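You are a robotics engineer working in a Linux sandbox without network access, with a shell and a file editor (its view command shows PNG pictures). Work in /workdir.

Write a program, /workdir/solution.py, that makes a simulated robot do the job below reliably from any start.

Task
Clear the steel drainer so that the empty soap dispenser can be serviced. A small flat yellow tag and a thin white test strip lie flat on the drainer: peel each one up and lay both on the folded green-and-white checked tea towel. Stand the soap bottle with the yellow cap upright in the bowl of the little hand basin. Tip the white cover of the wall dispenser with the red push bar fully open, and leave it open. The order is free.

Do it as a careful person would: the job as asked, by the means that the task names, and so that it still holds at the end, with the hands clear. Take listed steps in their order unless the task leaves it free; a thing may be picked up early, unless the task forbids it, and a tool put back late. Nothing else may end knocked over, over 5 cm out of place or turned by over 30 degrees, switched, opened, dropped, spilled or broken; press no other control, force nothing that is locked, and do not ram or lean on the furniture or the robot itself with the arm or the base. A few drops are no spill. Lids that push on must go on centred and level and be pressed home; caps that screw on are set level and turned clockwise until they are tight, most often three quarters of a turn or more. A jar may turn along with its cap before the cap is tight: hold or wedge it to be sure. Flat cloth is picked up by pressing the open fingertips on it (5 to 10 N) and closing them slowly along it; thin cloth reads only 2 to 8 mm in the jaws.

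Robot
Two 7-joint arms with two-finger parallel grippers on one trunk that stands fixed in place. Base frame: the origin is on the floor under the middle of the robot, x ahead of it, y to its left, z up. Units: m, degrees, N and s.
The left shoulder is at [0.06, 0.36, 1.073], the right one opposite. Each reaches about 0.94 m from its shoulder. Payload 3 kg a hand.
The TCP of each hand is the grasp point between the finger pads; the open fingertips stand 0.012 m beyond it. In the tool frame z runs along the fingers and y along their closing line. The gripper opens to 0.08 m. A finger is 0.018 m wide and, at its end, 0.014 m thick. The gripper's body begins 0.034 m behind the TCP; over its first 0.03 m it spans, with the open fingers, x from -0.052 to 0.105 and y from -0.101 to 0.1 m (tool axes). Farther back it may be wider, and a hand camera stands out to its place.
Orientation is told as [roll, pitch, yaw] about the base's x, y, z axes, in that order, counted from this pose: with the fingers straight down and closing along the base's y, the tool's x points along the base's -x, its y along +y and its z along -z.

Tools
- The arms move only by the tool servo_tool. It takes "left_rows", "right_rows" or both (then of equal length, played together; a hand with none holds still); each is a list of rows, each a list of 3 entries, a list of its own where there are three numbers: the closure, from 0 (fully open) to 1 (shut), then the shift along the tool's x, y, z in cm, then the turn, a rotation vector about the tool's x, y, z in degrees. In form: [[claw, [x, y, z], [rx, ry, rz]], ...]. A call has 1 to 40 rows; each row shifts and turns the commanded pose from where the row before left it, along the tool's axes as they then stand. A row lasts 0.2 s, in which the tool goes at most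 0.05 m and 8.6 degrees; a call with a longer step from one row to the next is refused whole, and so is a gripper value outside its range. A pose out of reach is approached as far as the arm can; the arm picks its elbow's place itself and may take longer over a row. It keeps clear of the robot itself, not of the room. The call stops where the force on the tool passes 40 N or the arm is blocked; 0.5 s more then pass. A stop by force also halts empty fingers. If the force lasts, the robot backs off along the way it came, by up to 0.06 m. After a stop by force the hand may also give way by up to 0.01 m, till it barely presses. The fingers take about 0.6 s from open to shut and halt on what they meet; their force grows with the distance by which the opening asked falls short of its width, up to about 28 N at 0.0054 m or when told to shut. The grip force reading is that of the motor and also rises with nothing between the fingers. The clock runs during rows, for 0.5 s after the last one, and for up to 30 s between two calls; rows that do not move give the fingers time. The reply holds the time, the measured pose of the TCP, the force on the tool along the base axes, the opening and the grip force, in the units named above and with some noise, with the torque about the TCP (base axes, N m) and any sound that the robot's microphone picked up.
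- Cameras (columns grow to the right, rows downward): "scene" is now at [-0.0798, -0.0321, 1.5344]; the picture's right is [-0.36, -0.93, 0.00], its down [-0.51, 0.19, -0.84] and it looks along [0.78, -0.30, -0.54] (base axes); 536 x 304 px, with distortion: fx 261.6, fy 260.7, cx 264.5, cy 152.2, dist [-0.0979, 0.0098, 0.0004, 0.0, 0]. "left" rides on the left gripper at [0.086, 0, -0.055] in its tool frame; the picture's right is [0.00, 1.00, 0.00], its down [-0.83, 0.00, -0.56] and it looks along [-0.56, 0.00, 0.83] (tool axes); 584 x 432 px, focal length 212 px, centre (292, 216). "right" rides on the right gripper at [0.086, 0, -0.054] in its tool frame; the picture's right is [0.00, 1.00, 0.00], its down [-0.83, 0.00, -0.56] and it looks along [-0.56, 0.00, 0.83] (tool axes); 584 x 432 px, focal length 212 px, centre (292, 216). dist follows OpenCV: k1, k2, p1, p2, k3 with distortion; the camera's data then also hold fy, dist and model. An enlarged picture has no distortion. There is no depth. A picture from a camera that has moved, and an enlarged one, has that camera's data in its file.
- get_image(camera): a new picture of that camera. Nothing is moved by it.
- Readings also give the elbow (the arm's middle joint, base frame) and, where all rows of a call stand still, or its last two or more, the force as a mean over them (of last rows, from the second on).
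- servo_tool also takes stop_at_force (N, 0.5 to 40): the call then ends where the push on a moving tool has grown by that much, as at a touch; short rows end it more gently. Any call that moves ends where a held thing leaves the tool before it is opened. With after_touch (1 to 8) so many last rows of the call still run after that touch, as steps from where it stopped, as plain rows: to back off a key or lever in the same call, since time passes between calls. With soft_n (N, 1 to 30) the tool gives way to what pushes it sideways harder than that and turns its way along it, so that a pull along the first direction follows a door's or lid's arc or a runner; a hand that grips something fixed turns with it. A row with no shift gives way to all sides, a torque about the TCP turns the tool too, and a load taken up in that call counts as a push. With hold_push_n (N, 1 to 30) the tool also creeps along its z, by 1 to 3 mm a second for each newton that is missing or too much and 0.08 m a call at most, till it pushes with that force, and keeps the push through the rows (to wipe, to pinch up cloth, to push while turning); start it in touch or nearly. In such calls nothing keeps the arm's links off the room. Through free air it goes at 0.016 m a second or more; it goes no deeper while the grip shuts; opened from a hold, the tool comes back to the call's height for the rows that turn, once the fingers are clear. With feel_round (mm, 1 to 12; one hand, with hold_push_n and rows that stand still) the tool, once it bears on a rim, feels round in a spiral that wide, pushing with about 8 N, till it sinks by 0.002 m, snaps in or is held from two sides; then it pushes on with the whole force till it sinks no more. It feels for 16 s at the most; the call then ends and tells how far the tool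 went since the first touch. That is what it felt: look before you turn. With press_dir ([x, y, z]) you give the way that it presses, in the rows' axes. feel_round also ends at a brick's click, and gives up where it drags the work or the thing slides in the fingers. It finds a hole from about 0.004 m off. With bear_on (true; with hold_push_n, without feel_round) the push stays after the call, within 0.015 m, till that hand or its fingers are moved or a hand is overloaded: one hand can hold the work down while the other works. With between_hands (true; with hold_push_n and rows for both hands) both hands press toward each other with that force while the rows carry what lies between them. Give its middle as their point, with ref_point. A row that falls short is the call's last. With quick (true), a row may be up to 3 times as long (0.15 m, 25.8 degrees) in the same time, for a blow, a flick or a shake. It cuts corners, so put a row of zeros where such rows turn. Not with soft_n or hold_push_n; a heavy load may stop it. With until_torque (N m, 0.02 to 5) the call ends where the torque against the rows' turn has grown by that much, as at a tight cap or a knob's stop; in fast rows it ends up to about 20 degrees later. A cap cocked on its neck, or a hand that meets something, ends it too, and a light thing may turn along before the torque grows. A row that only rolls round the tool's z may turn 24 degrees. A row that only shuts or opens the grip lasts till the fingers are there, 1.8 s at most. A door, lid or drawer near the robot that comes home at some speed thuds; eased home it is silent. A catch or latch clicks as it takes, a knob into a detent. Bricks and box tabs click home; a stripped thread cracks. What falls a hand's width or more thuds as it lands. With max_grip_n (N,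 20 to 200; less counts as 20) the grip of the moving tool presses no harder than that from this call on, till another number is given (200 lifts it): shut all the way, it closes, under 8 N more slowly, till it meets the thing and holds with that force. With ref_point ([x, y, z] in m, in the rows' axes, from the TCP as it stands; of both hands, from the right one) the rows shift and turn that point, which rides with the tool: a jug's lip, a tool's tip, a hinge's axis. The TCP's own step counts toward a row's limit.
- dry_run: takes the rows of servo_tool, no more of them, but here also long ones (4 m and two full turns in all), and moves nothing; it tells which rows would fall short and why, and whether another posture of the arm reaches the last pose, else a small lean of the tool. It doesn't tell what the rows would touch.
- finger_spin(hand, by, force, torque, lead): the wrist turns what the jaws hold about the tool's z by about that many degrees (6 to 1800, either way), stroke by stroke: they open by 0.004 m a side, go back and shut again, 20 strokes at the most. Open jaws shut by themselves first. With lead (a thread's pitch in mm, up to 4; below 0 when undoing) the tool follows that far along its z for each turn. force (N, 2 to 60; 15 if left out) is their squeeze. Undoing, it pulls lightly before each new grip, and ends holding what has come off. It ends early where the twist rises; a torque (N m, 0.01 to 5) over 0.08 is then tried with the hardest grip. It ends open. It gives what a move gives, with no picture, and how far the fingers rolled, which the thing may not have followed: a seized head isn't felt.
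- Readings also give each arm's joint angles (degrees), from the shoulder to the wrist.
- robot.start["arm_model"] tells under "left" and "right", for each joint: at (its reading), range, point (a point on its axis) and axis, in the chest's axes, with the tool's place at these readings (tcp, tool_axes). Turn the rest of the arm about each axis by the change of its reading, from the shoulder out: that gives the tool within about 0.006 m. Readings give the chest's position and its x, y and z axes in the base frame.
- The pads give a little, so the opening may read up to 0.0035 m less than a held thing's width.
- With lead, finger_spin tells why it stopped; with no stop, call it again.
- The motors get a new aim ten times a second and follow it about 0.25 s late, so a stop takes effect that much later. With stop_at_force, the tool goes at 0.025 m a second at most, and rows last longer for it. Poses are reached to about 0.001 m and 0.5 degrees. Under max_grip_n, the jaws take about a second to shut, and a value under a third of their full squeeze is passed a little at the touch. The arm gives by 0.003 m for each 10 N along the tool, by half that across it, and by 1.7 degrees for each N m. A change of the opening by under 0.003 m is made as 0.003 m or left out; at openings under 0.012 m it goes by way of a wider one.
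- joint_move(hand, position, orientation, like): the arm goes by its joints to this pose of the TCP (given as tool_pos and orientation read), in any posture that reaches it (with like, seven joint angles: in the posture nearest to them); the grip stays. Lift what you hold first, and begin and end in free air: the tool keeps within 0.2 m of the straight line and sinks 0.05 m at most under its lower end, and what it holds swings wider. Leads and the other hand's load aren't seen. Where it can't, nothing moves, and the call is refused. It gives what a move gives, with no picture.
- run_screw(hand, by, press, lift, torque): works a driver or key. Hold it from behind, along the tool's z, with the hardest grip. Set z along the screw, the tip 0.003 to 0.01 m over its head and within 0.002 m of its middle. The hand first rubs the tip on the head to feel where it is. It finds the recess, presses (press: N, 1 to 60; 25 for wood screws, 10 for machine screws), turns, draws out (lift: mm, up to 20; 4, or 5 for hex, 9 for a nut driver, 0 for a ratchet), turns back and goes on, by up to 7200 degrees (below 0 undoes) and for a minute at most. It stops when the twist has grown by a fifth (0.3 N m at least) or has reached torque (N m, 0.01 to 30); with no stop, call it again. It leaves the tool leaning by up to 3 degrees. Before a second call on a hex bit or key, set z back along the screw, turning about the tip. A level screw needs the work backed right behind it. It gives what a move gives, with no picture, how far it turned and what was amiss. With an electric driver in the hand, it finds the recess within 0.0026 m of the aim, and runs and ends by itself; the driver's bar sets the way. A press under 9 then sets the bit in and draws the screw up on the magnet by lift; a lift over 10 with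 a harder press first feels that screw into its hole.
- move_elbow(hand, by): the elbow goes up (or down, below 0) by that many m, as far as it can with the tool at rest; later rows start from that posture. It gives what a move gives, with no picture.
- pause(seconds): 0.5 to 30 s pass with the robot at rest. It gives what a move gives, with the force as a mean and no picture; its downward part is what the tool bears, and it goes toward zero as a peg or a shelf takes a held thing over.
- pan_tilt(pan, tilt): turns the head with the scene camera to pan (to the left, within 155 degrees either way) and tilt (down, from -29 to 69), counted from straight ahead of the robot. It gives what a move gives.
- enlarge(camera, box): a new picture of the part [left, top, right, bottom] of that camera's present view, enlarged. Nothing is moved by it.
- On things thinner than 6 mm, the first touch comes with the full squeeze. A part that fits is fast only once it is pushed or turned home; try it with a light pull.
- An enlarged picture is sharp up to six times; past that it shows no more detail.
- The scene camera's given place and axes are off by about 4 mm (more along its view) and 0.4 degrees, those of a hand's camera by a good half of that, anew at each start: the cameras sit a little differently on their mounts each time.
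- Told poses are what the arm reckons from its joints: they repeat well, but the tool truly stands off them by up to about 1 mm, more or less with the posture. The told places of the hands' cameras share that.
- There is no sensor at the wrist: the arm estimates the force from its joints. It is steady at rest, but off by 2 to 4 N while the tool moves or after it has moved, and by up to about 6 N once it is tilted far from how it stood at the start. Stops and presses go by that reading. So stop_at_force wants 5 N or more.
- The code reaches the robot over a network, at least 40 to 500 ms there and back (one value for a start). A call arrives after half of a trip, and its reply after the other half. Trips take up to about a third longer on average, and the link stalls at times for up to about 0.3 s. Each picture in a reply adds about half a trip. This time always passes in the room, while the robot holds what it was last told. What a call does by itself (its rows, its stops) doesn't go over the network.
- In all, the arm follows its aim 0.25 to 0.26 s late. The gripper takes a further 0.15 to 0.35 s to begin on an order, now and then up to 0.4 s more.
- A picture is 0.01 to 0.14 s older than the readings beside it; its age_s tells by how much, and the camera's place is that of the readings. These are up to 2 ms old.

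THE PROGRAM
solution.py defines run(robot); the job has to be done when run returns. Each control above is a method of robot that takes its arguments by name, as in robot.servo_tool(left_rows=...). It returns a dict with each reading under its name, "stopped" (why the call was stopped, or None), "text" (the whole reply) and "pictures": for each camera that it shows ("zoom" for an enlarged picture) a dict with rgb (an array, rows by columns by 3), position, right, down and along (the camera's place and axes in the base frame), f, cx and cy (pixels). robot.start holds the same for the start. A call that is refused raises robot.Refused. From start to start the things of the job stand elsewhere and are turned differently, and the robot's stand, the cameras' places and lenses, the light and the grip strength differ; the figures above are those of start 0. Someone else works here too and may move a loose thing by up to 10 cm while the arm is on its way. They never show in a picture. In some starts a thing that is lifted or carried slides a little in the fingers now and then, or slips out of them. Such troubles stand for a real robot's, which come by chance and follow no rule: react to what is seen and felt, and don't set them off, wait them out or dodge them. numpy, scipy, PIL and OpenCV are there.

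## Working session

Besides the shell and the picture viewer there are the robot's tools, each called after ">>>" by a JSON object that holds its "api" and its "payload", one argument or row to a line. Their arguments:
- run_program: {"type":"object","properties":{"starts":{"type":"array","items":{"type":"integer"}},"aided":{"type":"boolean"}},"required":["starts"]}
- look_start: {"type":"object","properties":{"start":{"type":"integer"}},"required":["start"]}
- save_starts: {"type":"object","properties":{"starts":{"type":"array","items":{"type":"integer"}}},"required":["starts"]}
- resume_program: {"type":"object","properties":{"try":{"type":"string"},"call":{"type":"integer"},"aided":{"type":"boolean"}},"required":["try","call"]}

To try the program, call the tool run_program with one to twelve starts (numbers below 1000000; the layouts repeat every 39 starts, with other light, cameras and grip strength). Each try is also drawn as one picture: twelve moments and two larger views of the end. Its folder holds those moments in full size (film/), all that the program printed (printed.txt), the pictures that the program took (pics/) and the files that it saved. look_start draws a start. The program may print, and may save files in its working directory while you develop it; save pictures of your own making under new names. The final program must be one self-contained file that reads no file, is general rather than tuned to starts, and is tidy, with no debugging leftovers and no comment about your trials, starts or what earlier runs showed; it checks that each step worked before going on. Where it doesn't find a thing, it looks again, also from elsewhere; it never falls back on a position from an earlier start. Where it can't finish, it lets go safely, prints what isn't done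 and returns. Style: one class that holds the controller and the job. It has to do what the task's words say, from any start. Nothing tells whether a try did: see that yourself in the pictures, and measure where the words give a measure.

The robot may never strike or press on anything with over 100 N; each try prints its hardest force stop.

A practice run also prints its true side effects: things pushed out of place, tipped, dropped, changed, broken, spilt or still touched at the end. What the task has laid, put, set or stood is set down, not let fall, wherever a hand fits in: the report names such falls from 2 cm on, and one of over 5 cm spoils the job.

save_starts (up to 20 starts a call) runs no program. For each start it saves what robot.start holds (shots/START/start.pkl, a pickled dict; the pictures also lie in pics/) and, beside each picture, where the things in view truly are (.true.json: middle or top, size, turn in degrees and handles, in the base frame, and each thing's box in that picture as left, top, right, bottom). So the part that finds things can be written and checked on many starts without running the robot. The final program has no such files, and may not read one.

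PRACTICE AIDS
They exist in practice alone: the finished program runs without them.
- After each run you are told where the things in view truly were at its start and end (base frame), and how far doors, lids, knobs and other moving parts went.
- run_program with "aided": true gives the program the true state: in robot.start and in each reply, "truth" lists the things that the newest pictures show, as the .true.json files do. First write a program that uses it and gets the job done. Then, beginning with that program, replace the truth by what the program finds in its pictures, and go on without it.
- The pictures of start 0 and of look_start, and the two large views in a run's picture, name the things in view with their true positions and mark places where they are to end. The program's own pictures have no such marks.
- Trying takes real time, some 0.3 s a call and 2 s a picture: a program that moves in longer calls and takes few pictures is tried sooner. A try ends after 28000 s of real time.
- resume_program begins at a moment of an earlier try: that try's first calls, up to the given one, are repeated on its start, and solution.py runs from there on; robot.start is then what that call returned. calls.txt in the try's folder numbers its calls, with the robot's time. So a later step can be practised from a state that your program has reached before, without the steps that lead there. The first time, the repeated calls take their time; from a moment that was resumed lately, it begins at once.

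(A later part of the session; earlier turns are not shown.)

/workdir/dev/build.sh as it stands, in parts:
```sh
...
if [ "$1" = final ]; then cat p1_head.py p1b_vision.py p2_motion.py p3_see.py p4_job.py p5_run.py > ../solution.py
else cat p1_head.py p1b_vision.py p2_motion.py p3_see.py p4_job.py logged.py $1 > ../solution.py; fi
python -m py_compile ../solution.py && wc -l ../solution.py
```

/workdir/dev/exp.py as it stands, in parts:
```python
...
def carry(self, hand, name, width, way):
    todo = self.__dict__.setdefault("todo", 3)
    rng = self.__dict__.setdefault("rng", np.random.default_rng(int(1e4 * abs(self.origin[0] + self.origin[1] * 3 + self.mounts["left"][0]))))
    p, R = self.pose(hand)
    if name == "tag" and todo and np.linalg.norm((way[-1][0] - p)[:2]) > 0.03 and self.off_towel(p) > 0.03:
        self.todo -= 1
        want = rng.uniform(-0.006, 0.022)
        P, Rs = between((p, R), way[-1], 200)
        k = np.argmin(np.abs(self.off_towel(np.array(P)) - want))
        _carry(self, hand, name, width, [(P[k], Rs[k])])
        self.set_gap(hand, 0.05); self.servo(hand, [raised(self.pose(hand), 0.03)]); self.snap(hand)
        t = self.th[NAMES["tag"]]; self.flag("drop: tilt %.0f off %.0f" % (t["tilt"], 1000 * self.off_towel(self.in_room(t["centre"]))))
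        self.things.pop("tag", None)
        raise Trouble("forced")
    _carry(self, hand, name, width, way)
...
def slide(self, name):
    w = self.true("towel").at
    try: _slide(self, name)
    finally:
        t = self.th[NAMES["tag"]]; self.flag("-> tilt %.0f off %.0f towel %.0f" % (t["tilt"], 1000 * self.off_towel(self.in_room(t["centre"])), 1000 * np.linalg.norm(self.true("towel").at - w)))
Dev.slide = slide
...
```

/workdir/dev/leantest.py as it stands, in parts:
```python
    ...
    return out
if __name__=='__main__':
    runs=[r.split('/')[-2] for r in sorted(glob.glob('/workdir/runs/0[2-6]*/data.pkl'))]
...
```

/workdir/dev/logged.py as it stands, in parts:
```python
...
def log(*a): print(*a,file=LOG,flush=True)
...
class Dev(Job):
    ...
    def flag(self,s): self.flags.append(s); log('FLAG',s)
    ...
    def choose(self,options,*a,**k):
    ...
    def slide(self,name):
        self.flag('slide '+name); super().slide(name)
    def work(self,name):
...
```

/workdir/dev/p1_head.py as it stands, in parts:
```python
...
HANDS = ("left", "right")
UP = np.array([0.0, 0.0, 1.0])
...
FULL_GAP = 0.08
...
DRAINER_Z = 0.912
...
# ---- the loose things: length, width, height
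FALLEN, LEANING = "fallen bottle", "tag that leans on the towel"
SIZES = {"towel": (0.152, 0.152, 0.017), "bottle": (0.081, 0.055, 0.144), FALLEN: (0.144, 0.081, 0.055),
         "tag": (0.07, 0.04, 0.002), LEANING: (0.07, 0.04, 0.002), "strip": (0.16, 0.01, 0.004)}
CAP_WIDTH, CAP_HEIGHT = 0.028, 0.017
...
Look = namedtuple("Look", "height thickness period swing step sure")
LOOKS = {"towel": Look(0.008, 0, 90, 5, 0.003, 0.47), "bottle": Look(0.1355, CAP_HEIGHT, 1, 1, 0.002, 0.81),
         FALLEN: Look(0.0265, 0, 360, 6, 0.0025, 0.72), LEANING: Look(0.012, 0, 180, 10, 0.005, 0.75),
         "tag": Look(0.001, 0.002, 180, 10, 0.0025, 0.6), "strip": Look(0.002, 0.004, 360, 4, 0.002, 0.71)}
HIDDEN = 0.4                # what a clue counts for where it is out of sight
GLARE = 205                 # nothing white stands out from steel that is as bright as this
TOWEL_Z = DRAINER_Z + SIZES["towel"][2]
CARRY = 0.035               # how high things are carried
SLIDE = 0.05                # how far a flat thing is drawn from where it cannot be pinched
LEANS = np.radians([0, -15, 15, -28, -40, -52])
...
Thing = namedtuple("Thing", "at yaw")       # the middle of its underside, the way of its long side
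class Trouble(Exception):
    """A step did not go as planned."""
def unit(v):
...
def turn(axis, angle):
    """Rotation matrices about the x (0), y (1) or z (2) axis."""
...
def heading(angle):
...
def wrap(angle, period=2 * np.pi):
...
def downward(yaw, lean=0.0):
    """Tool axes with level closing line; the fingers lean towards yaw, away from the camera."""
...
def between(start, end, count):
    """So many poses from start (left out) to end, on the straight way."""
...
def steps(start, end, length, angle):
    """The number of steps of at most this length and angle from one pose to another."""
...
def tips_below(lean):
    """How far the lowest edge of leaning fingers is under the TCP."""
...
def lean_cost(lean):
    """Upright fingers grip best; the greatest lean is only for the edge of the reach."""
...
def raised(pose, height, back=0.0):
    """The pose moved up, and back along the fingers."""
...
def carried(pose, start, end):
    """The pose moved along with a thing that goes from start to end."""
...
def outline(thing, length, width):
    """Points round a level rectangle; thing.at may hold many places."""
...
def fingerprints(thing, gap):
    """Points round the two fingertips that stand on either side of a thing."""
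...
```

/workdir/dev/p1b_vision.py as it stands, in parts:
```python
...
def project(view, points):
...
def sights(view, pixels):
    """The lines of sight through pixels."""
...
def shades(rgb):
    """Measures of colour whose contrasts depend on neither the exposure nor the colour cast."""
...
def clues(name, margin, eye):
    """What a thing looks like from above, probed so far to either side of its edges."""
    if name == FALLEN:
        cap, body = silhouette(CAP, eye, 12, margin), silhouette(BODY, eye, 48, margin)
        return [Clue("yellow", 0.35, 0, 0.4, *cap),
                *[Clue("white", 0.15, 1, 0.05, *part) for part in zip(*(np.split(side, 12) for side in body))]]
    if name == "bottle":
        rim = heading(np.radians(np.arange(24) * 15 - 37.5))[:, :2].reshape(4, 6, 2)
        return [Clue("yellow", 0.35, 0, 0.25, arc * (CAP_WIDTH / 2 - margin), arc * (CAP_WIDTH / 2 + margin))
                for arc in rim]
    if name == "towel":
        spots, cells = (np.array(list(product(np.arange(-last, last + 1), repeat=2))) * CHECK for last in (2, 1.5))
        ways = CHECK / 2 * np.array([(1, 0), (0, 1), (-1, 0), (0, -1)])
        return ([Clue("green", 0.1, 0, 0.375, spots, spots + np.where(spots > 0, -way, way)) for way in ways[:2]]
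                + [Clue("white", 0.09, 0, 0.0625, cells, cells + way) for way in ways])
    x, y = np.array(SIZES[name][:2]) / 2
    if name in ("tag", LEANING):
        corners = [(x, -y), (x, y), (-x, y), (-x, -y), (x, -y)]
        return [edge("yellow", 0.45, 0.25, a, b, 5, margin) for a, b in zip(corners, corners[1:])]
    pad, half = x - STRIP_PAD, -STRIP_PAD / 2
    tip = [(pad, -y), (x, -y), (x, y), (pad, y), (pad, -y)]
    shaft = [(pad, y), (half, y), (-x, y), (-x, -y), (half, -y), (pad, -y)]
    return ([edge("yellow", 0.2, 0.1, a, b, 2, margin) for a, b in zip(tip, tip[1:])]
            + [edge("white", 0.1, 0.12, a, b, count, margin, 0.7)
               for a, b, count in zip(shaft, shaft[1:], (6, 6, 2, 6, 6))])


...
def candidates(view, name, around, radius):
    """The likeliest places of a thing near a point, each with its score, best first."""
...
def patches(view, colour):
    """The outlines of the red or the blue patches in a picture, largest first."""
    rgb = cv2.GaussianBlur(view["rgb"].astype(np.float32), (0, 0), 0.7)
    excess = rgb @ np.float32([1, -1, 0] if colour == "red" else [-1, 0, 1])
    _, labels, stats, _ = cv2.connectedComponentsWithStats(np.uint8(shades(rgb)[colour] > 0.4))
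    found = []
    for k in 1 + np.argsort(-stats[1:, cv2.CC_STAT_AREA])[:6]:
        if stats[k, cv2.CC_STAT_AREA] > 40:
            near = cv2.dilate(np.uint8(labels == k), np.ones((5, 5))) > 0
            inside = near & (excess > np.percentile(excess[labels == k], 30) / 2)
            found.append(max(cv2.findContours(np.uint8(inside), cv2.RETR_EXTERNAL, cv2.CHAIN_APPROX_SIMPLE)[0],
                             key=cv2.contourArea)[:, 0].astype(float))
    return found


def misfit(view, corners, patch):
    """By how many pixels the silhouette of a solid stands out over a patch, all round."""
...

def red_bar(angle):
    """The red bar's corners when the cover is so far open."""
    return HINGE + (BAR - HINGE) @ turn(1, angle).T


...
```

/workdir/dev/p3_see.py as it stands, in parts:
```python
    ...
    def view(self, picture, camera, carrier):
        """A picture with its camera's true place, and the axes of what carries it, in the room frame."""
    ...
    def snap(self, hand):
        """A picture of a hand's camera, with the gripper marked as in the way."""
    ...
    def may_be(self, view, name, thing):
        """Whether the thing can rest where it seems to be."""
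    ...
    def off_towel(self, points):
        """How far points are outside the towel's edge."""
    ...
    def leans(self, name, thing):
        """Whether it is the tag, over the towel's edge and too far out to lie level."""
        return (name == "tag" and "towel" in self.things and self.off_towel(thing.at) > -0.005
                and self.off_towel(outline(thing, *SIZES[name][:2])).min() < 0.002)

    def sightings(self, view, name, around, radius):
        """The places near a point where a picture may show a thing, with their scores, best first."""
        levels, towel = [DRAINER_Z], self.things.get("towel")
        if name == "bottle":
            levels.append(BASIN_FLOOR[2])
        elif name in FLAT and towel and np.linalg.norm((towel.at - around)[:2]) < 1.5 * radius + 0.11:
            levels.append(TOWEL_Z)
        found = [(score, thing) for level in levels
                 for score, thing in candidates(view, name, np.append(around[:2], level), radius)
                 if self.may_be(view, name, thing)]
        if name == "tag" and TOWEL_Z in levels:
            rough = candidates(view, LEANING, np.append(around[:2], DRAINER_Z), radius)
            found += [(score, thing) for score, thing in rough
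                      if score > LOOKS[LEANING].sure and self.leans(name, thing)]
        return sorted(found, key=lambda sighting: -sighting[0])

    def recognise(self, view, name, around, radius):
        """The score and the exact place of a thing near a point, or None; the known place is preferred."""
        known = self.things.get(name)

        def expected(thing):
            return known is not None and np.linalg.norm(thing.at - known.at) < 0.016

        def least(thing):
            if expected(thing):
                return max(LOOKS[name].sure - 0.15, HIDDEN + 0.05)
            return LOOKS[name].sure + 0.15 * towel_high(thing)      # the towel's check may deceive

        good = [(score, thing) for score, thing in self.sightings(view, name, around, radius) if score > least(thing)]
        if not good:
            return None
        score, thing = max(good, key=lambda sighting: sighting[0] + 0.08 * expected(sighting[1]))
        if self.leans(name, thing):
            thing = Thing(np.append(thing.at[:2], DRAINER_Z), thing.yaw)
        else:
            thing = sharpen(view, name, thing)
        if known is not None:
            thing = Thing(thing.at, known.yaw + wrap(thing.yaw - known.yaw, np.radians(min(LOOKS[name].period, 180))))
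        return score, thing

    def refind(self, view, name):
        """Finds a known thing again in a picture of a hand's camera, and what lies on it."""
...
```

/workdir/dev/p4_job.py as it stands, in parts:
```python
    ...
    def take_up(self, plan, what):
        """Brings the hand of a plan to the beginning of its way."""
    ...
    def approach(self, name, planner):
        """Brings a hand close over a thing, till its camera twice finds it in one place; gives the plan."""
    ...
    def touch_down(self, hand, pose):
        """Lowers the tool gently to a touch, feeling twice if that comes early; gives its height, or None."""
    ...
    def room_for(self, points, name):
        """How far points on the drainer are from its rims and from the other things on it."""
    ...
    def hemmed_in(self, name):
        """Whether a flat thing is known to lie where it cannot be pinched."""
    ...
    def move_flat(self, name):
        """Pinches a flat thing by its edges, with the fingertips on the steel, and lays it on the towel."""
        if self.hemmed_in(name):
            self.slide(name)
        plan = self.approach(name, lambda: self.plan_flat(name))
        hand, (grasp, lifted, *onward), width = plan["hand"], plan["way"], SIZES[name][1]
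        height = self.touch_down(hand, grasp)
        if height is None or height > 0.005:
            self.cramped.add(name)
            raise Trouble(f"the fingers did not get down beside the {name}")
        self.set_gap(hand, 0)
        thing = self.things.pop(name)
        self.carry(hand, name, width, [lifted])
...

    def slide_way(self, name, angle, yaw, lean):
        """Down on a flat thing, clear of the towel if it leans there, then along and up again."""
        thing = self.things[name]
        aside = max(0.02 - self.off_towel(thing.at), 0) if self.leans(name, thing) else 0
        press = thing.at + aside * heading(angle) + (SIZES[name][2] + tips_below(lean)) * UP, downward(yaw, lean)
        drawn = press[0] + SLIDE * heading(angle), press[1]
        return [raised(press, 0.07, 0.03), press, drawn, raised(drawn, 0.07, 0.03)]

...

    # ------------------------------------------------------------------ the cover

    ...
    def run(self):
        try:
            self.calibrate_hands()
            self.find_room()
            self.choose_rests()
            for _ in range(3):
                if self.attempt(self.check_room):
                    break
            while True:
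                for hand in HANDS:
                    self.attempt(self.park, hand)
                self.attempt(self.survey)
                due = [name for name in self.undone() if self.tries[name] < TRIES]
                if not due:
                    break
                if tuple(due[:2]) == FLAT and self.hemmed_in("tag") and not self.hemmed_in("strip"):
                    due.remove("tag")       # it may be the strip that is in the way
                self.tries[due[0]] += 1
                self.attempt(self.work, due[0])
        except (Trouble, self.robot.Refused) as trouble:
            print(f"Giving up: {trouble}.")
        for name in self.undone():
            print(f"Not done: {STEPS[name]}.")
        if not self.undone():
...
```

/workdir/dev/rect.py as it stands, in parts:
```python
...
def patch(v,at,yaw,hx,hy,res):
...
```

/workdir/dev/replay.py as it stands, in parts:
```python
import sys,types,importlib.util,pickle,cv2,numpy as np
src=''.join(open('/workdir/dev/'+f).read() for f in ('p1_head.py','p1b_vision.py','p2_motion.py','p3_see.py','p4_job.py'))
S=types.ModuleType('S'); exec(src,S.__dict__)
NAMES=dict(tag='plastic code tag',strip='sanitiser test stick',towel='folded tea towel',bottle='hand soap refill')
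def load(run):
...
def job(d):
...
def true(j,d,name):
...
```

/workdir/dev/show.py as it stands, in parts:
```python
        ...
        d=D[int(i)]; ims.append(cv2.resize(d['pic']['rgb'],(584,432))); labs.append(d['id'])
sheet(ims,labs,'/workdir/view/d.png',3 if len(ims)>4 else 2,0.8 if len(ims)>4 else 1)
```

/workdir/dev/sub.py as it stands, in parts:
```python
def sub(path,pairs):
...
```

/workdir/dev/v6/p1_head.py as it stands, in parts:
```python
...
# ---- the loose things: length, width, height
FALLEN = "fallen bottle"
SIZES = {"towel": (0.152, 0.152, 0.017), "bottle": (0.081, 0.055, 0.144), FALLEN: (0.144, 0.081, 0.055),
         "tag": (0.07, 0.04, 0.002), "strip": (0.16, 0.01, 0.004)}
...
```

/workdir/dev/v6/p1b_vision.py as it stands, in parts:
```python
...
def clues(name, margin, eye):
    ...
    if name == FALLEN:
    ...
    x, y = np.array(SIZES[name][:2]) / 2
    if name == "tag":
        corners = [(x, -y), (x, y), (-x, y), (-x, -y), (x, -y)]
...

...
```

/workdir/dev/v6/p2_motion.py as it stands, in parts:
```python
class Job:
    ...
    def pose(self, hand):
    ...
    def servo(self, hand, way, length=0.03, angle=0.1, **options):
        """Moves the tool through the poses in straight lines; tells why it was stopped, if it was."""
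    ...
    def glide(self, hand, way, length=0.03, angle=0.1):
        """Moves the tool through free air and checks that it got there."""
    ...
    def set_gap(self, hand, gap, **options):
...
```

```bash
cd /workdir/dev; mkdir -p v7a; cp p1_head.py p1b_vision.py p2_motion.py p3_see.py p4_job.py v7a/
PYTHONPATH=. python - <<'E'
from sub import sub
sub('p1_head.py',[
('''FALLEN, LEANING = "fallen bottle", "tag that leans on the towel"
''','''FALLEN = "fallen bottle"
'''),
(''' LEANING: (0.07, 0.04, 0.002), "strip"''',''' "strip"'''),
(''' LEANING: Look(0.012, 0, 180, 10, 0.005, 0.75),''',''),
('''HIDDEN = 0.4 ''','''# the colours of patches: how red, green and blue count for each, and the least shade
PATCHES = {"red": ((1, -1, 0), 0.4), "blue": ((-1, 0, 1), 0.4), "yellow": ((0.5, 0.5, -1), 0.8)}
HIDDEN = 0.4 '''),
('''CARRY = 0.035 ''','''LEANING_Z = DRAINER_Z + 0.009       # the middle of a tag that leans on the towel's edge
CARRY = 0.035 '''),
])
sub('p1b_vision.py',[
('''    if name in ("tag", LEANING):''','''    if name == "tag":'''),
('''    """The outlines of the red or the blue patches in a picture, largest first."""''','''    """The outlines of the patches of a colour in a picture, largest first."""'''),
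('''    excess = rgb @ np.float32([1, -1, 0] if colour == "red" else [-1, 0, 1])
    _, labels, stats, _ = cv2.connectedComponentsWithStats(np.uint8(shades(rgb)[colour] > 0.4))
''','''    weights, least = PATCHES[colour]
    excess = rgb @ np.float32(weights)
    _, labels, stats, _ = cv2.connectedComponentsWithStats(np.uint8(shades(rgb)[colour] > least))
'''),
('''def red_bar(angle):''','''def tilted_tag(view, patch, towel):
    """The tag that rises to the towel and best fits a patch: its place, its tilt and the share by which it misses."""
    sight = sights(view, (patch.min(0) + patch.max(0)) / 2)
    middle = view["position"] + sight * (LEANING_Z - view["position"][2]) / sight[2]
    face = outline(Thing(SIZES["tag"][2] * UP, 0.0), *SIZES["tag"][:2])

    def misses(pose):
        R = Rotation.from_rotvec([*pose[3:], 0]).as_matrix() @ turn(2, pose[2])
        return misfit(view, [*pose[:2], LEANING_Z] + face @ R.T, patch) / np.ptp(patch, axis=0).max()

    axis = np.cross(unit(towel.at - middle), UP)[:2]
    fits = [least_squares(misses, [*middle[:2], yaw, *0.3 * axis], x_scale=[0.03, 0.03, 1, 1, 1])
            for yaw in np.radians([0, 60, 120])]
    best = min(fits, key=lambda fit: fit.cost + (fit.x[3:] @ axis < 0))
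    return Thing(np.append(best.x[:2], LEANING_Z), best.x[2]), best.x[3:] @ axis, np.abs(best.fun).mean()


def red_bar(angle):'''),
])
sub('p3_see.py',[
('''        found = [(score, thing) for level in levels
                 for score, thing in candidates(view, name, np.append(around[:2], level), radius)
                 if self.may_be(view, name, thing)]
        if name == "tag" and TOWEL_Z in levels:
            rough = candidates(view, LEANING, np.append(around[:2], DRAINER_Z), radius)
            found += [(score, thing) for score, thing in rough
                      if score > LOOKS[LEANING].sure and self.leans(name, thing)]
''','''        found = [(score, thing) for level in levels
                 for score, thing in candidates(view, name, np.append(around[:2], level), radius)
                 if self.may_be(view, name, thing)]
'''),
])
E
cat > leantest2.py <<'E'
import sys,glob,numpy as np,time,pickle
from multiprocessing import Pool
from replay import *
def one(run):
    out=[]
    try: D=load(run)
    except Exception: return out
    for i,d in enumerate(D):
        asked=[a for a in d.get('asked',[]) if a[0]=='tag']
        if not asked or 'towel' not in d['things'] or 'carrier' not in d and d['cam'] not in S.HANDS: continue
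        j,v=job(d); t=true(j,d,'tag')
        if t is None or NAMES['tag'] not in d['seen']: continue
        off=round(1000*float(j.off_towel(t.at)))
        if not -25<off<70: continue
        t0=time.time(); R=[S.tilted_tag(v,p,j.things['towel']) for p in S.patches(v,'yellow')]
        R=[r for r in R if np.linalg.norm((r[0].at-t.at)[:2])<0.04]
        tilt=d['truth'][NAMES['tag']]['tilt']
        if not R: out.append((tilt,run,i,d['cam'],off,None)); continue
        a,sl,miss=min(R,key=lambda r:r[2])
        out.append((tilt,run,i,d['cam'],off,round(float(np.degrees(sl))),round(float(miss),3),np.round(1000*(a.at-t.at)[:2]).astype(int).tolist(),round(float(np.degrees(S.wrap(a.yaw-t.yaw,np.pi)))),round(time.time()-t0,2)))
    return out
if __name__=='__main__':
    runs=[r.split('/')[-2] for r in sorted(glob.glob('/workdir/runs/0[2-9]*/data.pkl'))]
    with Pool(2) as p: R=sum(p.map(one,runs,1),[])
    pickle.dump(R,open('/tmp/lean.pkl','wb'))
    for cam in ('hand','zoom'):
      for lean in (True,False):
        Q=[r for r in R if (r[3]=='zoom')==(cam=='zoom') and (r[0]>5)==lean]; G=[r for r in Q if r[5] is not None]
        print(cam,'leaning' if lean else 'level',len(Q),'no patch',len(Q)-len(G))
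        pc=lambda v:np.percentile(v,[0,10,50,90,97,100]).round(3)
        print('  tilt',pc([r[5] for r in G]),'miss',pc([r[6] for r in G])); print('  err',pc([np.hypot(*r[7]) for r in G]),'yaw',pc([abs(r[8]) for r in G]),'s',pc([r[9] for r in G]))
E
python leantest2.py
```

```text
hand leaning 65 no patch 0
  tilt [ 0.   11.   24.   34.6  56.24 59.  ] miss [0.002 0.003 0.006 0.027 0.047 0.185]
  err [ 0.     1.     2.236  5.099 15.754 23.854] yaw [ 0.    0.    1.    5.    8.28 52.  ] s [0.02  0.02  0.04  0.116 0.239 0.55 ]
hand level 54 no patch 0
  tilt [-8.  -5.1  6.5 47.7 59.  63. ] miss [0.005 0.01  0.016 0.069 0.081 0.09 ]
  err [ 2.     3.049  5.099 12.17  16.501 19.105] yaw [ 0.   0.   1.  81.7 86.  87. ] s [0.02  0.02  0.03  0.084 0.142 0.19 ]
zoom leaning 36 no patch 0
  tilt [ 6.  11.5 30.  36.5 50.8 56. ] miss [0.003 0.003 0.004 0.04  0.044 0.054]
  err [0.    2.    3.    5.831 8.488 8.944] yaw [ 0.   0.   1.  20.  27.8 29. ] s [0.02 0.02 0.02 0.03 0.03 0.1 ]
zoom level 18 no patch 0
  tilt [0.   0.   2.   3.   3.49 4.  ] miss [0.002 0.003 0.005 0.005 0.026 0.046]
  err [ 4.123  8.44  12.647 16.208 16.695 17.   ] yaw [ 0.    0.    1.    2.   17.68 34.  ] s [0.02  0.02  0.03  0.072 0.169 0.24 ]
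```

```bash
cd /workdir/dev; python - <<'E'
import pickle
R=pickle.load(open('/tmp/lean.pkl','rb'))
print('leaning, poor or odd')
for r in R:
    if r[0]>5 and (r[6]>0.012 or abs(r[5]-r[0])>7 or max(map(abs,r[7]))>4): print(*r[:9])
print('level, judged tilted')
for r in R:
    if r[0]<=5 and r[5]>7: print(*r[:9])
E
```

```text
leaning, poor or odd
24 029_start0 21 zoom 0 8 0.029 [1, 0] 18
24 029_start0 22 zoom 0 6 0.031 [0, 0] 24
24 029_start15 23 right 8 32 0.006 [2, 0] -1
24 029_start15 29 right 7 27 0.028 [2, 2] -1
24 029_start15 36 right 7 24 0.016 [1, 2] -3
24 029_start15 42 right 7 21 0.034 [1, -5] -1
28 038_start25 28 zoom 12 56 0.038 [-3, 2] -11
21 071_start0 21 zoom 5 13 0.04 [-1, -2] 29
20 071_start0 23 left 6 3 0.019 [-2, -2] -1
20 071_start0 26 zoom 4 14 0.041 [-1, -2] 28
17 071_start0 39 zoom 14 8 0.033 [-3, -5] 18
20 071_start0 52 zoom 7 10 0.029 [-2, -3] 15
14 071_start0 57 zoom 27 47 0.035 [-4, -8] -22
19 071_start3949 20 zoom 8 35 0.044 [-4, 3] -1
21 071_start3949 28 zoom 8 38 0.054 [-6, 2] 8
20 071_start3949 36 zoom 5 18 0.003 [5, 3] 1
15 071_start3949 42 left 20 17 0.013 [-1, -1] 1
29 071_start4 33 right 4 42 0.018 [-5, 1] -7
29 071_start4 34 right 4 59 0.038 [7, 2] -5
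29 071_start4 42 right 5 35 0.013 [1, 1] 6
28 071_start4 47 right 5 6 0.046 [11, -11] -7
28 071_start4 60 right 6 56 0.06 [-15, 10] 23
27 071_start4 68 right 6 59 0.041 [7, 2] -5
27 071_start4 72 right 6 37 0.022 [-2, -2] 5
27 071_start4 73 right 6 45 0.025 [2, 1] -1
27 071_start4 76 right 6 27 0.017 [-3, 3] 1
27 071_start4 77 right 6 24 0.019 [-4, 4] 0
26 071_start4 85 right 8 0 0.185 [20, -13] 52
20 071_start6 20 zoom 7 51 0.04 [-1, -2] 13
20 071_start6 35 left 8 11 0.005 [-1, 1] 2
20 071_start6 37 zoom 7 30 0.029 [-3, -3] -2
13 071_start6 42 zoom 30 18 0.03 [-5, -7] 3
level, judged tilted
0 027_start21 31 right 32 31 0.027 [4, -11] -1
0 027_start21 32 right 32 59 0.044 [-2, -14] 74
0 027_start21 33 right 66 52 0.064 [-1, -10] 79
0 027_start21 34 right 66 29 0.026 [3, -12] -1
0 027_start21 35 right 66 59 0.051 [-2, -15] 69
0 028_start32 25 right 34 8 0.01 [3, 0] 0
0 028_start32 26 right 34 26 0.052 [11, 1] 0
0 028_start32 34 right 66 47 0.068 [-10, -4] -81
0 028_start32 35 right 66 58 0.038 [-15, -5] -80
3 029_start0 26 left 45 11 0.005 [15, -9] -1
0 029_start18 23 left -7 37 0.08 [-1, -3] -85
0 029_start18 24 left -7 42 0.06 [-3, -4] -86
0 029_start24 23 left -16 12 0.083 [-5, 1] -82
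0 029_start24 24 left -16 12 0.065 [-6, 2] -86
0 031_start131 22 left 61 46 0.077 [8, -1] -87
0 031_start131 23 left 61 63 0.09 [19, -2] 69
0 071_start0 29 right 44 17 0.025 [6, 1] -2
0 071_start0 41 left 37 13 0.054 [-10, 4] 69
0 071_start0 42 right 37 13 0.011 [3, 0] 0
0 071_start0 59 left 44 16 0.055 [-11, 4] 69
0 071_start0 60 right 44 29 0.014 [-6, 2] 1
0 071_start0 61 right 44 17 0.076 [-7, -3] -82
0 071_start15 21 right -5 8 0.009 [5, 1] 0
0 071_start25 25 right 28 48 0.069 [0, -9] 72
0 071_start6 27 left 60 8 0.009 [-2, 2] 0
0 071_start6 28 left 60 8 0.015 [-3, 3] 0
```

```bash
cd /workdir/dev; cat > leanshow.py <<'E'
import sys,numpy as np,cv2
from replay import *
T=[]
for a in sys.argv[1:]:
    run,ids=a.split('#'); D=load(run)
    for i in map(int,ids.split(',')):
        d=D[i]; j,v=job(d); t=true(j,d,'tag'); c=S.project(v,t.at); r=int(0.07*v['f']/np.linalg.norm(t.at-v['position']))
        k=120/r; M=np.float32([[k,0,120-k*c[0]],[0,k,120-k*c[1]]]); im=cv2.warpAffine(v['rgb'],M,(240,240))[...,::-1].copy()
        for p in S.patches(v,'yellow'): cv2.polylines(im,[np.int32(p@M[:,:2].T+M[:,2])],True,(255,0,0),1)
        cv2.putText(im,'%s#%d'%(run[2:],i),(2,12),0,0.4,(0,255,0)); T.append(im)
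while len(T)%5: T.append(0*T[0])
cv2.imwrite('/workdir/view/d.png',np.vstack([np.hstack(T[i:i+5]) for i in range(0,len(T),5)]))
E
python leanshow.py 071_start0#21,23,39,57,42 071_start3949#20,28,42 071_start4#33,34,47,72,76 071_start6#20,42 029_start15#29,36,42 029_start0#21 038_start25#28
```

```text
(no output)
```

View /workdir/view/d.png

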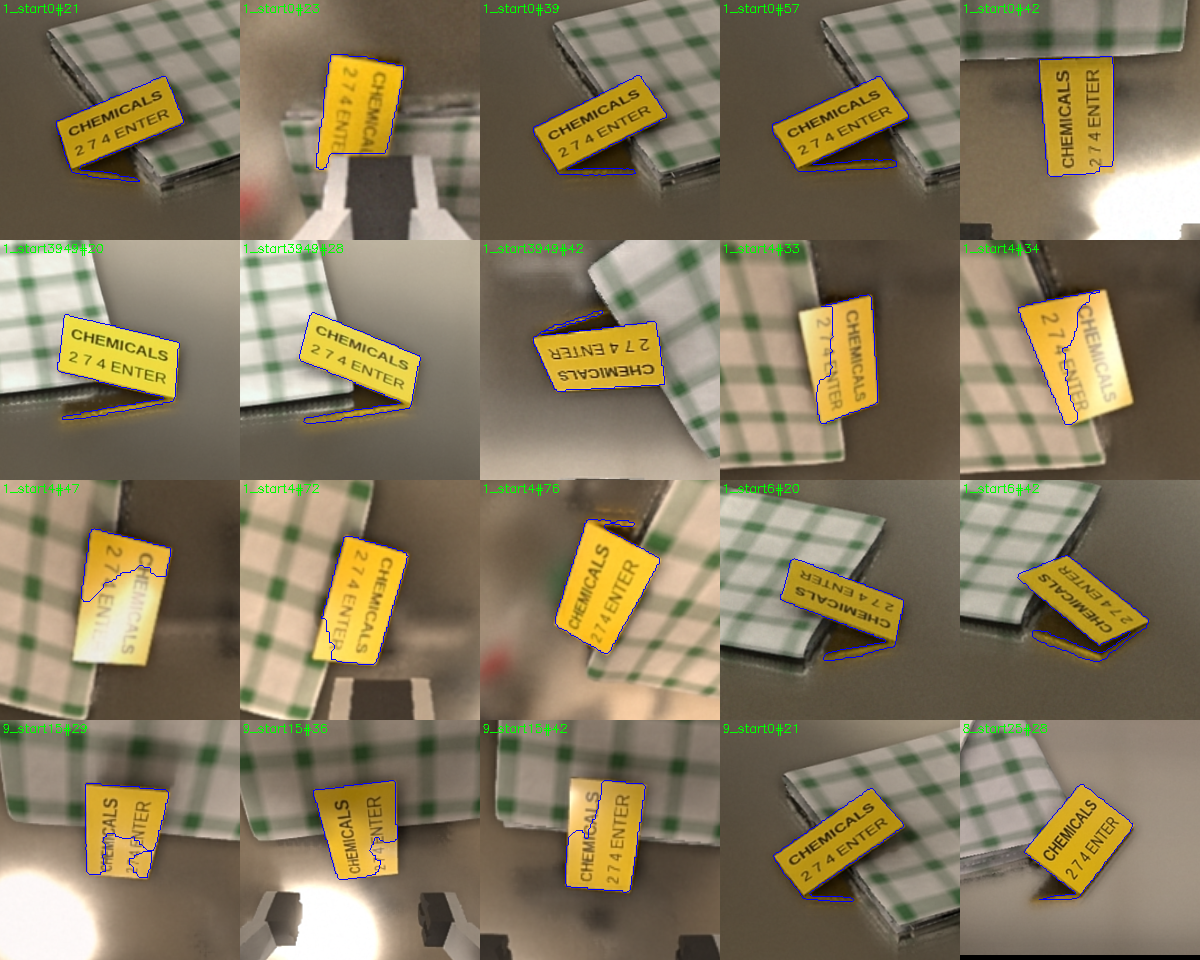

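```bash
cd /workdir/dev; PYTHONPATH=. python - <<'E'
from sub import sub
import re
sub('p1_head.py',[
('''# the colours of patches: how red, green and blue count for each, and the least shade
PATCHES = {"red": ((1, -1, 0), 0.4), "blue": ((-1, 0, 1), 0.4), "yellow": ((0.5, 0.5, -1), 0.8)}
''','''# for patches of each colour: the weights of red, green and blue, the least shade, the percentile of full colour
PATCHES = {"red": ((1, -1, 0), 0.4, 30), "blue": ((-1, 0, 1), 0.4, 30), "yellow": ((0.5, 0.5, -1), 0.7, 70)}
'''),
('''LEANING_Z = DRAINER_Z + 0.009       # the middle of a tag that leans on the towel's edge
''',''),
])
s=open('p1b_vision.py').read()
a=s.index('def tilted_tag'); b=s.index('def red_bar')
s=s[:a]+'''def tilted_tag(view, patch, towel):
    """Where a tag is that shows as a patch, if it may rise towards the towel; and by what share it misfits."""
    sight, level = sights(view, (patch.min(0) + patch.max(0)) / 2), (DRAINER_Z + TOWEL_Z) / 2
    middle = view["position"] + sight * (level - view["position"][2]) / sight[2]
    face = outline(Thing(SIZES["tag"][2] * UP, 0.0), *SIZES["tag"][:2])

    def misses(pose):
        corners = pose[:3] + face @ (Rotation.from_rotvec([*pose[4:], 0]).as_matrix() @ turn(2, pose[3])).T
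        return np.append(misfit(view, corners, patch) / np.ptp(patch, axis=0).max(), 2 * (pose[2] - level))

    tilt = 0.3 * np.cross(unit(towel.at - middle), UP)[:2]
    best = min((least_squares(misses, [*middle, yaw, *tilt], x_scale=[0.03] * 3 + [1] * 3, max_nfev=30)
                for yaw in np.radians([0, 60, 120])), key=lambda fit: fit.cost)
    return Thing(np.append(best.x[:2], DRAINER_Z), best.x[3]), np.abs(best.fun).mean()


'''+s[b:]
open('p1b_vision.py','w').write(s)
sub('p1b_vision.py',[
('weights, least = PATCHES[colour]','weights, least, full = PATCHES[colour]'),
('np.percentile(excess[labels == k], 30) / 2','np.percentile(excess[labels == k], full) / 2'),
])
sub('leantest2.py',[
("a,sl,miss=min(R,key=lambda r:r[2])","a,miss=min(R,key=lambda r:r[1]); sl=0"),
])
E
python leantest2.py; python - <<'E'
import pickle,numpy as np
R=pickle.load(open('/tmp/lean.pkl','rb'))
for th in (0.008,0.012,0.016,0.02):
  for cam in (0,1):
    for lean in (1,0):
        Q=[r for r in R if (r[3]=='zoom')==cam and (r[0]>5)==lean and r[4]<45]; G=[r for r in Q if r[5] is not None and r[6]<th]
        print(th,'zoom' if cam else 'hand','lean' if lean else 'level',len(G),'/',len(Q),'err',np.percentile([np.hypot(*r[7]) for r in G],[50,90,100]).round(1),'yaw',np.percentile([abs(r[8]) for r in G],[50,90,100]))
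for r in R:
    if r[0]>5 and (r[5] is None or r[6]>0.012 or max(map(abs,r[7]))>4): print(*r[:9])
E
```

```text
hand leaning 65 no patch 1
  tilt [0. 0. 0. 0. 0. 0.] miss [0.002 0.002 0.003 0.014 0.031 0.033]
  err [ 0.     1.     1.414  4.518 19.156 40.249] yaw [ 0.    0.    1.    2.7  71.43 90.  ] s [0.02 0.02 0.04 0.08 0.1  0.16]
hand level 54 no patch 0
  tilt [0. 0. 0. 0. 0. 0.] miss [0.002 0.002 0.003 0.005 0.015 0.027]
  err [ 0.     0.     1.     3.162  4.36  18.358] yaw [0. 0. 0. 1. 1. 2.] s [0.02  0.02  0.03  0.06  0.088 0.11 ]
zoom leaning 36 no patch 2
  tilt [0. 0. 0. 0. 0. 0.] miss [0.001 0.002 0.003 0.004 0.02  0.043]
  err [ 1.     2.     3.606  9.22  16.355 23.854] yaw [ 0.    0.    1.    2.    2.33 35.  ] s [0.01  0.02  0.02  0.047 0.05  0.07 ]
zoom level 18 no patch 0
  tilt [0. 0. 0. 0. 0. 0.] miss [0.002 0.002 0.004 0.005 0.006 0.007]
  err [ 1.     1.99   5.385  9.542 10.729 11.18 ] yaw [0. 0. 1. 1. 1. 1.] s [0.02  0.02  0.03  0.043 0.05  0.05 ]
0.008 hand lean 52 / 62 err [1.4 2.2 3.2] yaw [1. 1. 2.]
0.008 hand level 34 / 36 err [1.  2.2 3.2] yaw [0. 1. 1.]
0.008 zoom lean 32 / 36 err [ 3.6  7.8 10.6] yaw [0.5 1.  2. ]
0.008 zoom level 15 / 15 err [ 5.4  9.9 11.2] yaw [1. 1. 1.]
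0.012 hand lean 53 / 62 err [1.4 2.2 3.2] yaw [1. 1. 2.]
0.012 hand level 34 / 36 err [1.  2.2 3.2] yaw [0. 1. 1.]
0.012 zoom lean 32 / 36 err [ 3.6  7.8 10.6] yaw [0.5 1.  2. ]
0.012 zoom level 15 / 15 err [ 5.4  9.9 11.2] yaw [1. 1. 1.]
0.016 hand lean 55 / 62 err [ 1.4  2.8 40.2] yaw [ 1.   1.6 70. ]
0.016 hand level 35 / 36 err [1.  2.2 3.2] yaw [0. 1. 1.]
0.016 zoom lean 32 / 36 err [ 3.6  7.8 10.6] yaw [0.5 1.  2. ]
0.016 zoom level 15 / 15 err [ 5.4  9.9 11.2] yaw [1. 1. 1.]
0.02 hand lean 55 / 62 err [ 1.4  2.8 40.2] yaw [ 1.   1.6 70. ]
0.02 hand level 36 / 36 err [1.  2.5 3.2] yaw [0. 1. 2.]
0.02 zoom lean 32 / 36 err [ 3.6  7.8 10.6] yaw [0.5 1.  2. ]
0.02 zoom level 15 / 15 err [ 5.4  9.9 11.2] yaw [1. 1. 1.]
24 029_start15 21 zoom 8 0 0.002 [6, 5] 0
24 029_start15 27 zoom 7 0 0.002 [8, 7] 0
24 029_start15 33 zoom 7 0 0.003 [7, 6] 0
24 029_start15 40 zoom 7 0 0.003 [7, 6] 0
24 029_start15 42 right 7 0 0.023 [1, -5] -3
24 029_start15 47 zoom 8 0 0.001 [6, 5] 0
28 038_start25 28 zoom 12 0 0.02 [16, 3] -2
20 071_start0 23 left 6 0 0.013 [-36, 18] 70
19 071_start3949 20 zoom 8 None
21 071_start3949 28 zoom 8 None
20 071_start3949 36 zoom 5 0 0.003 [5, 3] 1
15 071_start3949 41 zoom 20 0 0.003 [5, 2] 1
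29 071_start4 33 right 4 0 0.014 [-6, 3] -7
29 071_start4 34 right 4 0 0.033 [6, 4] -8
28 071_start4 47 right 5 0 0.024 [13, -6] -90
28 071_start4 60 right 6 0 0.033 [-6, -17] 27
27 071_start4 68 right 6 0 0.031 [4, -28] 83
27 071_start4 73 right 6 0 0.02 [1, 0] 0
26 071_start4 85 right 8 None
20 071_start6 20 zoom 7 0 0.043 [13, 20] -35
```

```bash
cd /workdir/dev; python leanshow.py 071_start3949#20,28 071_start6#20 038_start25#28 071_start4#85; python - <<'E'
from replay import *
for run,i in (('071_start3949',20),('071_start3949',28),('071_start6',20)):
    d=load(run)[i]; j,v=job(d); t=true(j,d,'tag')
    for p in S.patches(v,'yellow'): print(run,i,np.ptp(p,axis=0),S.tilted_tag(v,p,j.things['towel']),t)
E
```

```text
071_start3949 20 [109.  93.] (Thing(at=array([-0.49194983,  0.56290548,  0.912     ]), yaw=np.float64(2.3030740714217752)), np.float64(0.041636610629522224)) Thing(at=array([-0.44361922,  0.5800139 ,  0.926     ]), yaw=np.float64(-1.1849088526158125))
071_start3949 28 [110. 100.] (Thing(at=array([-0.49186571,  0.56039733,  0.912     ]), yaw=np.float64(2.1060465987530206)), np.float64(0.04908327497203478)) Thing(at=array([-0.43161924,  0.58003688,  0.926     ]), yaw=np.float64(-1.3419884852953021))
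071_start6 20 [109.  88.] (Thing(at=array([-0.49965919,  0.60374046,  0.912     ]), yaw=np.float64(1.8587362065912503)), np.float64(0.0433650220413773)) Thing(at=array([-0.51282318,  0.58354217,  0.926     ]), yaw=np.float64(2.476092783843529))
071_start6 20 [30. 17.] (Thing(at=array([-0.39095053,  0.84541671,  0.912     ]), yaw=np.float64(0.9987737081402108)), np.float64(0.16630018928227572)) Thing(at=array([-0.51282318,  0.58354217,  0.926     ]), yaw=np.float64(2.476092783843529))
```

View /workdir/view/d.png

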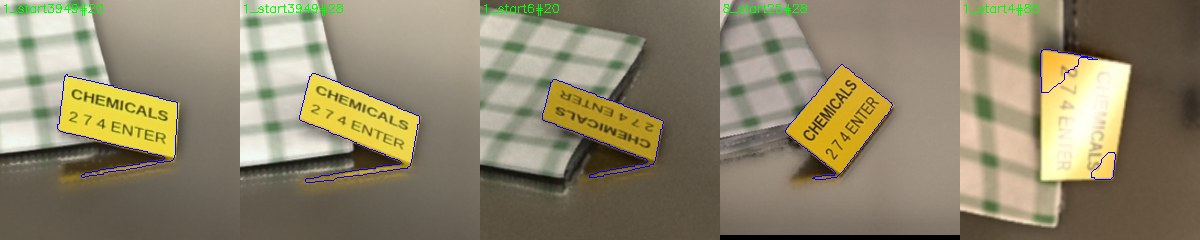

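```bash
cd /workdir/dev; PYTHONPATH=. python - <<'E'
from sub import sub
sub('p1_head.py',[
('''# for patches of each colour: the weights of red, green and blue, the least shade, the percentile of full colour
PATCHES = {"red": ((1, -1, 0), 0.4, 30), "blue": ((-1, 0, 1), 0.4, 30), "yellow": ((0.5, 0.5, -1), 0.7, 70)}
''','''# for patches of each colour: the weights of red, green and blue, the least shade, and the share of a patch's
# size under which a part of it is too thin to belong to it (the steel mirrors the edge of a tilted tag)
PATCHES = {"red": ((1, -1, 0), 0.4, 0), "blue": ((-1, 0, 1), 0.4, 0), "yellow": ((0.5, 0.5, -1), 0.7, 0.12)}
'''),
])
sub('p1b_vision.py',[
('weights, least, full = PATCHES[colour]','weights, least, thin = PATCHES[colour]'),
('''            inside = near & (excess > np.percentile(excess[labels == k], full) / 2)
            found.append(max(cv2.findContours(np.uint8(inside), cv2.RETR_EXTERNAL, cv2.CHAIN_APPROX_SIMPLE)[0],
                             key=cv2.contourArea)[:, 0].astype(float))
''','''            inside = np.uint8(near & (excess > np.percentile(excess[labels == k], 30) / 2))
            reach = int(thin / 2 * np.sqrt(inside.sum()))
            inside &= cv2.dilate(cv2.erode(inside, None, iterations=reach), None, iterations=2 * reach)
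            contours = cv2.findContours(inside, cv2.RETR_EXTERNAL, cv2.CHAIN_APPROX_SIMPLE)[0]
            found += [contour[:, 0].astype(float) for contour in sorted(contours, key=cv2.contourArea)[-1:]]
'''),
])
E
python - <<'E'
import cv2,numpy as np
a=np.uint8(np.random.rand(20,20)>.5); print((cv2.erode(a,None,iterations=0)==a).all(),(cv2.dilate(a,None,iterations=0)==a).all())
E
python leantest2.py >/dev/null; python - <<'E'
import pickle,numpy as np
R=pickle.load(open('/tmp/lean.pkl','rb'))
for th in (0.01,0.014):
  for cam in (0,1):
    for lean in (1,0):
        Q=[r for r in R if (r[3]=='zoom')==cam and (r[0]>5)==lean and r[4]<45]; G=[r for r in Q if r[5] is not None and r[6]<th]
        print(th,'zoom' if cam else 'hand','lean' if lean else 'level',len(G),'/',len(Q),'err',np.percentile([np.hypot(*r[7]) for r in G],[50,90,100]).round(1),'yaw',np.percentile([abs(r[8]) for r in G],[50,90,100]))
for r in R:
    if r[0]>5 and (r[5] is None or r[6]>0.01): print(*r[:9])
E
```

```text
True True
0.01 hand lean 52 / 62 err [2.  3.1 3.6] yaw [1. 1. 2.]
0.01 hand level 34 / 36 err [1.4 3.1 3.2] yaw [0. 1. 1.]
0.01 zoom lean 35 / 36 err [ 2.2  7.8 13.4] yaw [1. 2. 3.]
0.01 zoom level 15 / 15 err [ 4.1 12.8 15.7] yaw [1.  2.2 4. ]
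0.014 hand lean 53 / 62 err [2.  3.1 3.6] yaw [1. 1. 2.]
0.014 hand level 34 / 36 err [1.4 3.1 3.2] yaw [0. 1. 1.]
0.014 zoom lean 36 / 36 err [ 2.5  7.8 13.4] yaw [1. 2. 3.]
0.014 zoom level 15 / 15 err [ 4.1 12.8 15.7] yaw [1.  2.2 4. ]
24 029_start15 42 right 7 0 0.023 [1, -5] -4
20 071_start0 23 left 6 None
29 071_start4 33 right 4 0 0.016 [-6, 2] -7
29 071_start4 34 right 4 0 0.032 [4, -32] 88
28 071_start4 47 right 5 0 0.024 [13, -6] -90
28 071_start4 60 right 6 0 0.036 [10, 17] -20
27 071_start4 68 right 6 0 0.026 [4, -28] 80
27 071_start4 73 right 6 0 0.02 [0, -1] 0
26 071_start4 85 right 8 None
20 071_start6 20 zoom 7 0 0.011 [0, -3] -3
```

```bash
cd /workdir/dev; PYTHONPATH=. python - <<'E'
from sub import sub
sub('p3_see.py',[
('''    def sightings(self, view, name, around, radius):''','''    def tag_at_edge(self, view):
        """The score and the place of a tag that a picture shows at the towel's edge, in a list of one or none."""
        fits = [tilted_tag(view, patch, self.things["towel"]) for patch in patches(view, "yellow")]
        return [(1 - miss, thing) for thing, miss in fits if miss < 0.012 and self.leans("tag", thing)][:1]

    def sightings(self, view, name, around, radius):'''),
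('''        if not good:
            return None
''','''        if name == "tag" and "towel" in self.things:
            good = self.tag_at_edge(view) or good
        if not good:
            return None
'''),
('''        """Whether it is the tag, over the towel's edge and too far out to lie level."""''','''        """Whether it is the tag, at the towel's edge and so far out that it may lean there."""'''),
])
s=open('p4_job.py').read()
a=s.index('    def slide_way'); b=s.index('    # ------------------------------------------------------------------ the cover')
s=s[:a]+'''    def holds(self, name):
        """Where the fingers can take hold of a flat thing to draw it: their place, their opening, the cost.

        They press on its face. A leaning tag they hold near its foot, and by two edges if there is room.
        """
        thing, (length, width, thickness) = self.things[name], SIZES[name]
        face, holds = thing.at, []
        if self.leans(name, thing):
            for (yaw, along, across), share in product(
                    ((thing.yaw, length, width), (thing.yaw + np.pi / 2, width, length)), (-0.4, -0.25, 0.25, 0.4)):
                place, gap = Thing(thing.at + share * along * heading(yaw), yaw), min(across + 0.016, FULL_GAP)
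                face = max(face, place.at, key=self.off_towel)
                room = self.room_for(fingerprints(place, gap), name)
                if room > 0.002:
                    holds.append((place, gap, abs(share) + 100 * max(0.012 - room, 0)))
        return holds + [(Thing(face + thickness * UP, thing.yaw + yaw), 0, 3) for yaw in (0, np.pi / 2)]

    def plan_slide(self, name):
        thing, options = self.things[name], []
        for (place, gap, cost), shift in product(self.holds(name), SLIDE * heading(np.radians(range(0, 360, 30)))):
            points = np.vstack([fingerprints(place, gap), fingerprints(thing, SIZES[name][1] + 0.016),
                                outline(thing, *SIZES[name][:2])])
            cost += 60 * max(0.04 - self.room_for(points + shift, name), 0)
            for hand, flip, lean in product(HANDS, (0, np.pi), LEANS):
                hold = place.at + tips_below(lean) * UP, downward(place.yaw + flip, lean)
                drawn = hold[0] + shift, hold[1]
                options.append(dict(hand=hand, way=[raised(hold, 0.07, 0.03), hold, drawn, raised(drawn, 0.07, 0.03)],
                                    gap=gap, cost=cost + lean_cost(lean)))
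        return self.choose(options)

    def slide(self, name):
        """Draws a flat thing to where it lies level and has room for a pinch."""
        for _ in range(4):
            plan, planned = self.plan_slide(name), self.things[name]
            hand = self.take_up(plan, f"slide the {name}")
            seen = self.refind(self.snap(hand), name)
            if not self.hemmed_in(name):
                return
            _, hold, drawn, clear = (carried(pose, planned, seen) for pose in plan["way"])
            if steps(hold, plan["way"][1], 0.006, 0.1) == 1:
                break
        else:
            raise Trouble(f"the {name} does not stay in place")
        self.cramped.discard(name)
        self.glide(hand, [raised(hold, 0.05), raised(hold, 0.03)], 0.02)
        height, gap = self.touch_down(hand, hold), plan["gap"]
        if height is None or (gap and height > 0.005):
            raise Trouble(f"the fingers did not get hold of the {name}")
        if gap:
            self.set_gap(hand, gap - 0.02)
            self.servo(hand, [raised(drawn, 0.002)], 0.004, stop_at_force=15)
            self.set_gap(hand, gap)
        else:
            self.servo(hand, [raised(drawn, height)], 0.002,
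                       hold_push_n=6, press_dir=(-hold[1][2]).tolist(), stop_at_force=15)
        self.glide(hand, [raised(self.pose(hand), 0.02), clear])
        self.refind(self.snap(hand), name)

'''+s[b:]
open('p4_job.py','w').write(s)
sub('p4_job.py',[
('''        if self.hemmed_in(name):
            self.slide(name)
        plan = self.approach(name, lambda''','''        for _ in range(3):
            if self.hemmed_in(name):
                self.slide(name)
        plan = self.approach(name, lambda'''),
])
sub('exp.py',[
('''    w = self.true("towel").at
''','''    w = self.true("towel").at; self.held = None
'''),
('''self.flag("-> tilt %.0f off %.0f towel %.0f" % (t["tilt"],''','''self.flag("g%.0f -> tilt %.0f off %.0f towel %.0f" % (1000 * max(self.gap[h] for h in self.busy), t["tilt"],'''),
('''        P, Rs = between((p, R), way[-1], 200)
        k = np.argmin(np.abs(self.off_towel(np.array(P)) - want))
''','''        P, Rs = between((p, R), way[-1], 200)
        k = np.argmin(np.abs(self.off_towel(np.array(P)) - want))
        for swing in rng.permutation(np.radians([0, 30, -30, 55, -55])):
            pose = (P[k], turn(2, swing) @ Rs[k])
            if self.choose([dict(hand=hand, way=[(p, R), pose, raised(pose, 0.04)], cost=0)], from_here=True): Rs[k] = pose[1]; break
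'''),
])
sub('logged.py',[("        self.flag('slide '+name); super().slide(name)","        log('FLAG slide '+name); self.flags.append('slide'); super().slide(name)")])
E
./build.sh exp.py; cat > leantest.py <<'E'
import sys,glob,numpy as np,time
from multiprocessing import Pool
from replay import *
def one(run):
    out=[]
    try: D=load(run)
    except Exception: return out
    for i,d in enumerate(D):
        if 'towel' not in d['things'] or 'carrier' not in d and d['cam'] not in S.HANDS: continue
        j,v=job(d); t=true(j,d,'tag')
        if t is None: continue
        t0=time.time(); r=j.tag_at_edge(v)
        out.append((run,i,d['cam'],r and round(1000*float(np.linalg.norm((r[0][1].at-t.at)[:2]))),d['truth'][NAMES['tag']]['tilt'],round(1000*float(j.off_towel(t.at))),bool(j.leans('tag',t)),time.time()-t0))
    return out
if __name__=='__main__':
    runs=[r.split('/')[-2] for r in sorted(glob.glob('/workdir/runs/0[2-9]*/data.pkl'))]
    with Pool(2) as p: R=sum(p.map(one,runs,1),[])
    print(len(R),'found',sum(r[3]!=[] for r in R),'max s',max(r[-1] for r in R)); [print(r[:-1]) for r in R if r[3]!=[] and (r[3]>16 or not r[6])]
E
python leantest.py
```

```text
1637 ../solution.py
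multiprocessing.pool.RemoteTraceback: 
"""
Traceback (most recent call last):
  File "/workdir/dev/leantest.py", line 9, in one
    if 'towel' not in d['things'] or 'carrier' not in d and d['cam'] not in S.HANDS: continue
                      ~^^^^^^^^^^
KeyError: 'things'
"""

The above exception was the direct cause of the following exception:

Traceback (most recent call last):
  File "/workdir/dev/leantest.py", line 17, in <module>
    with Pool(2) as p: R=sum(p.map(one,runs,1),[])
                             ~~~~~^^^^^^^^^^^^
KeyError: 'things'
```

```bash
cd /workdir/dev; sed -i "s/if 'towel' not in d\['things'\] or/if 'towel' not in d.get('things',{}) or/" leantest.py; python leantest.py
```

```text
3489 found 166 max s 0.2784233093261719
('029_start0', 26, 'left', 18, 3, 45, False)
('031_start36', 24, 'left', 75, 0, -43, False)
('071_start0', 42, 'right', 1, 0, 37, False)
```

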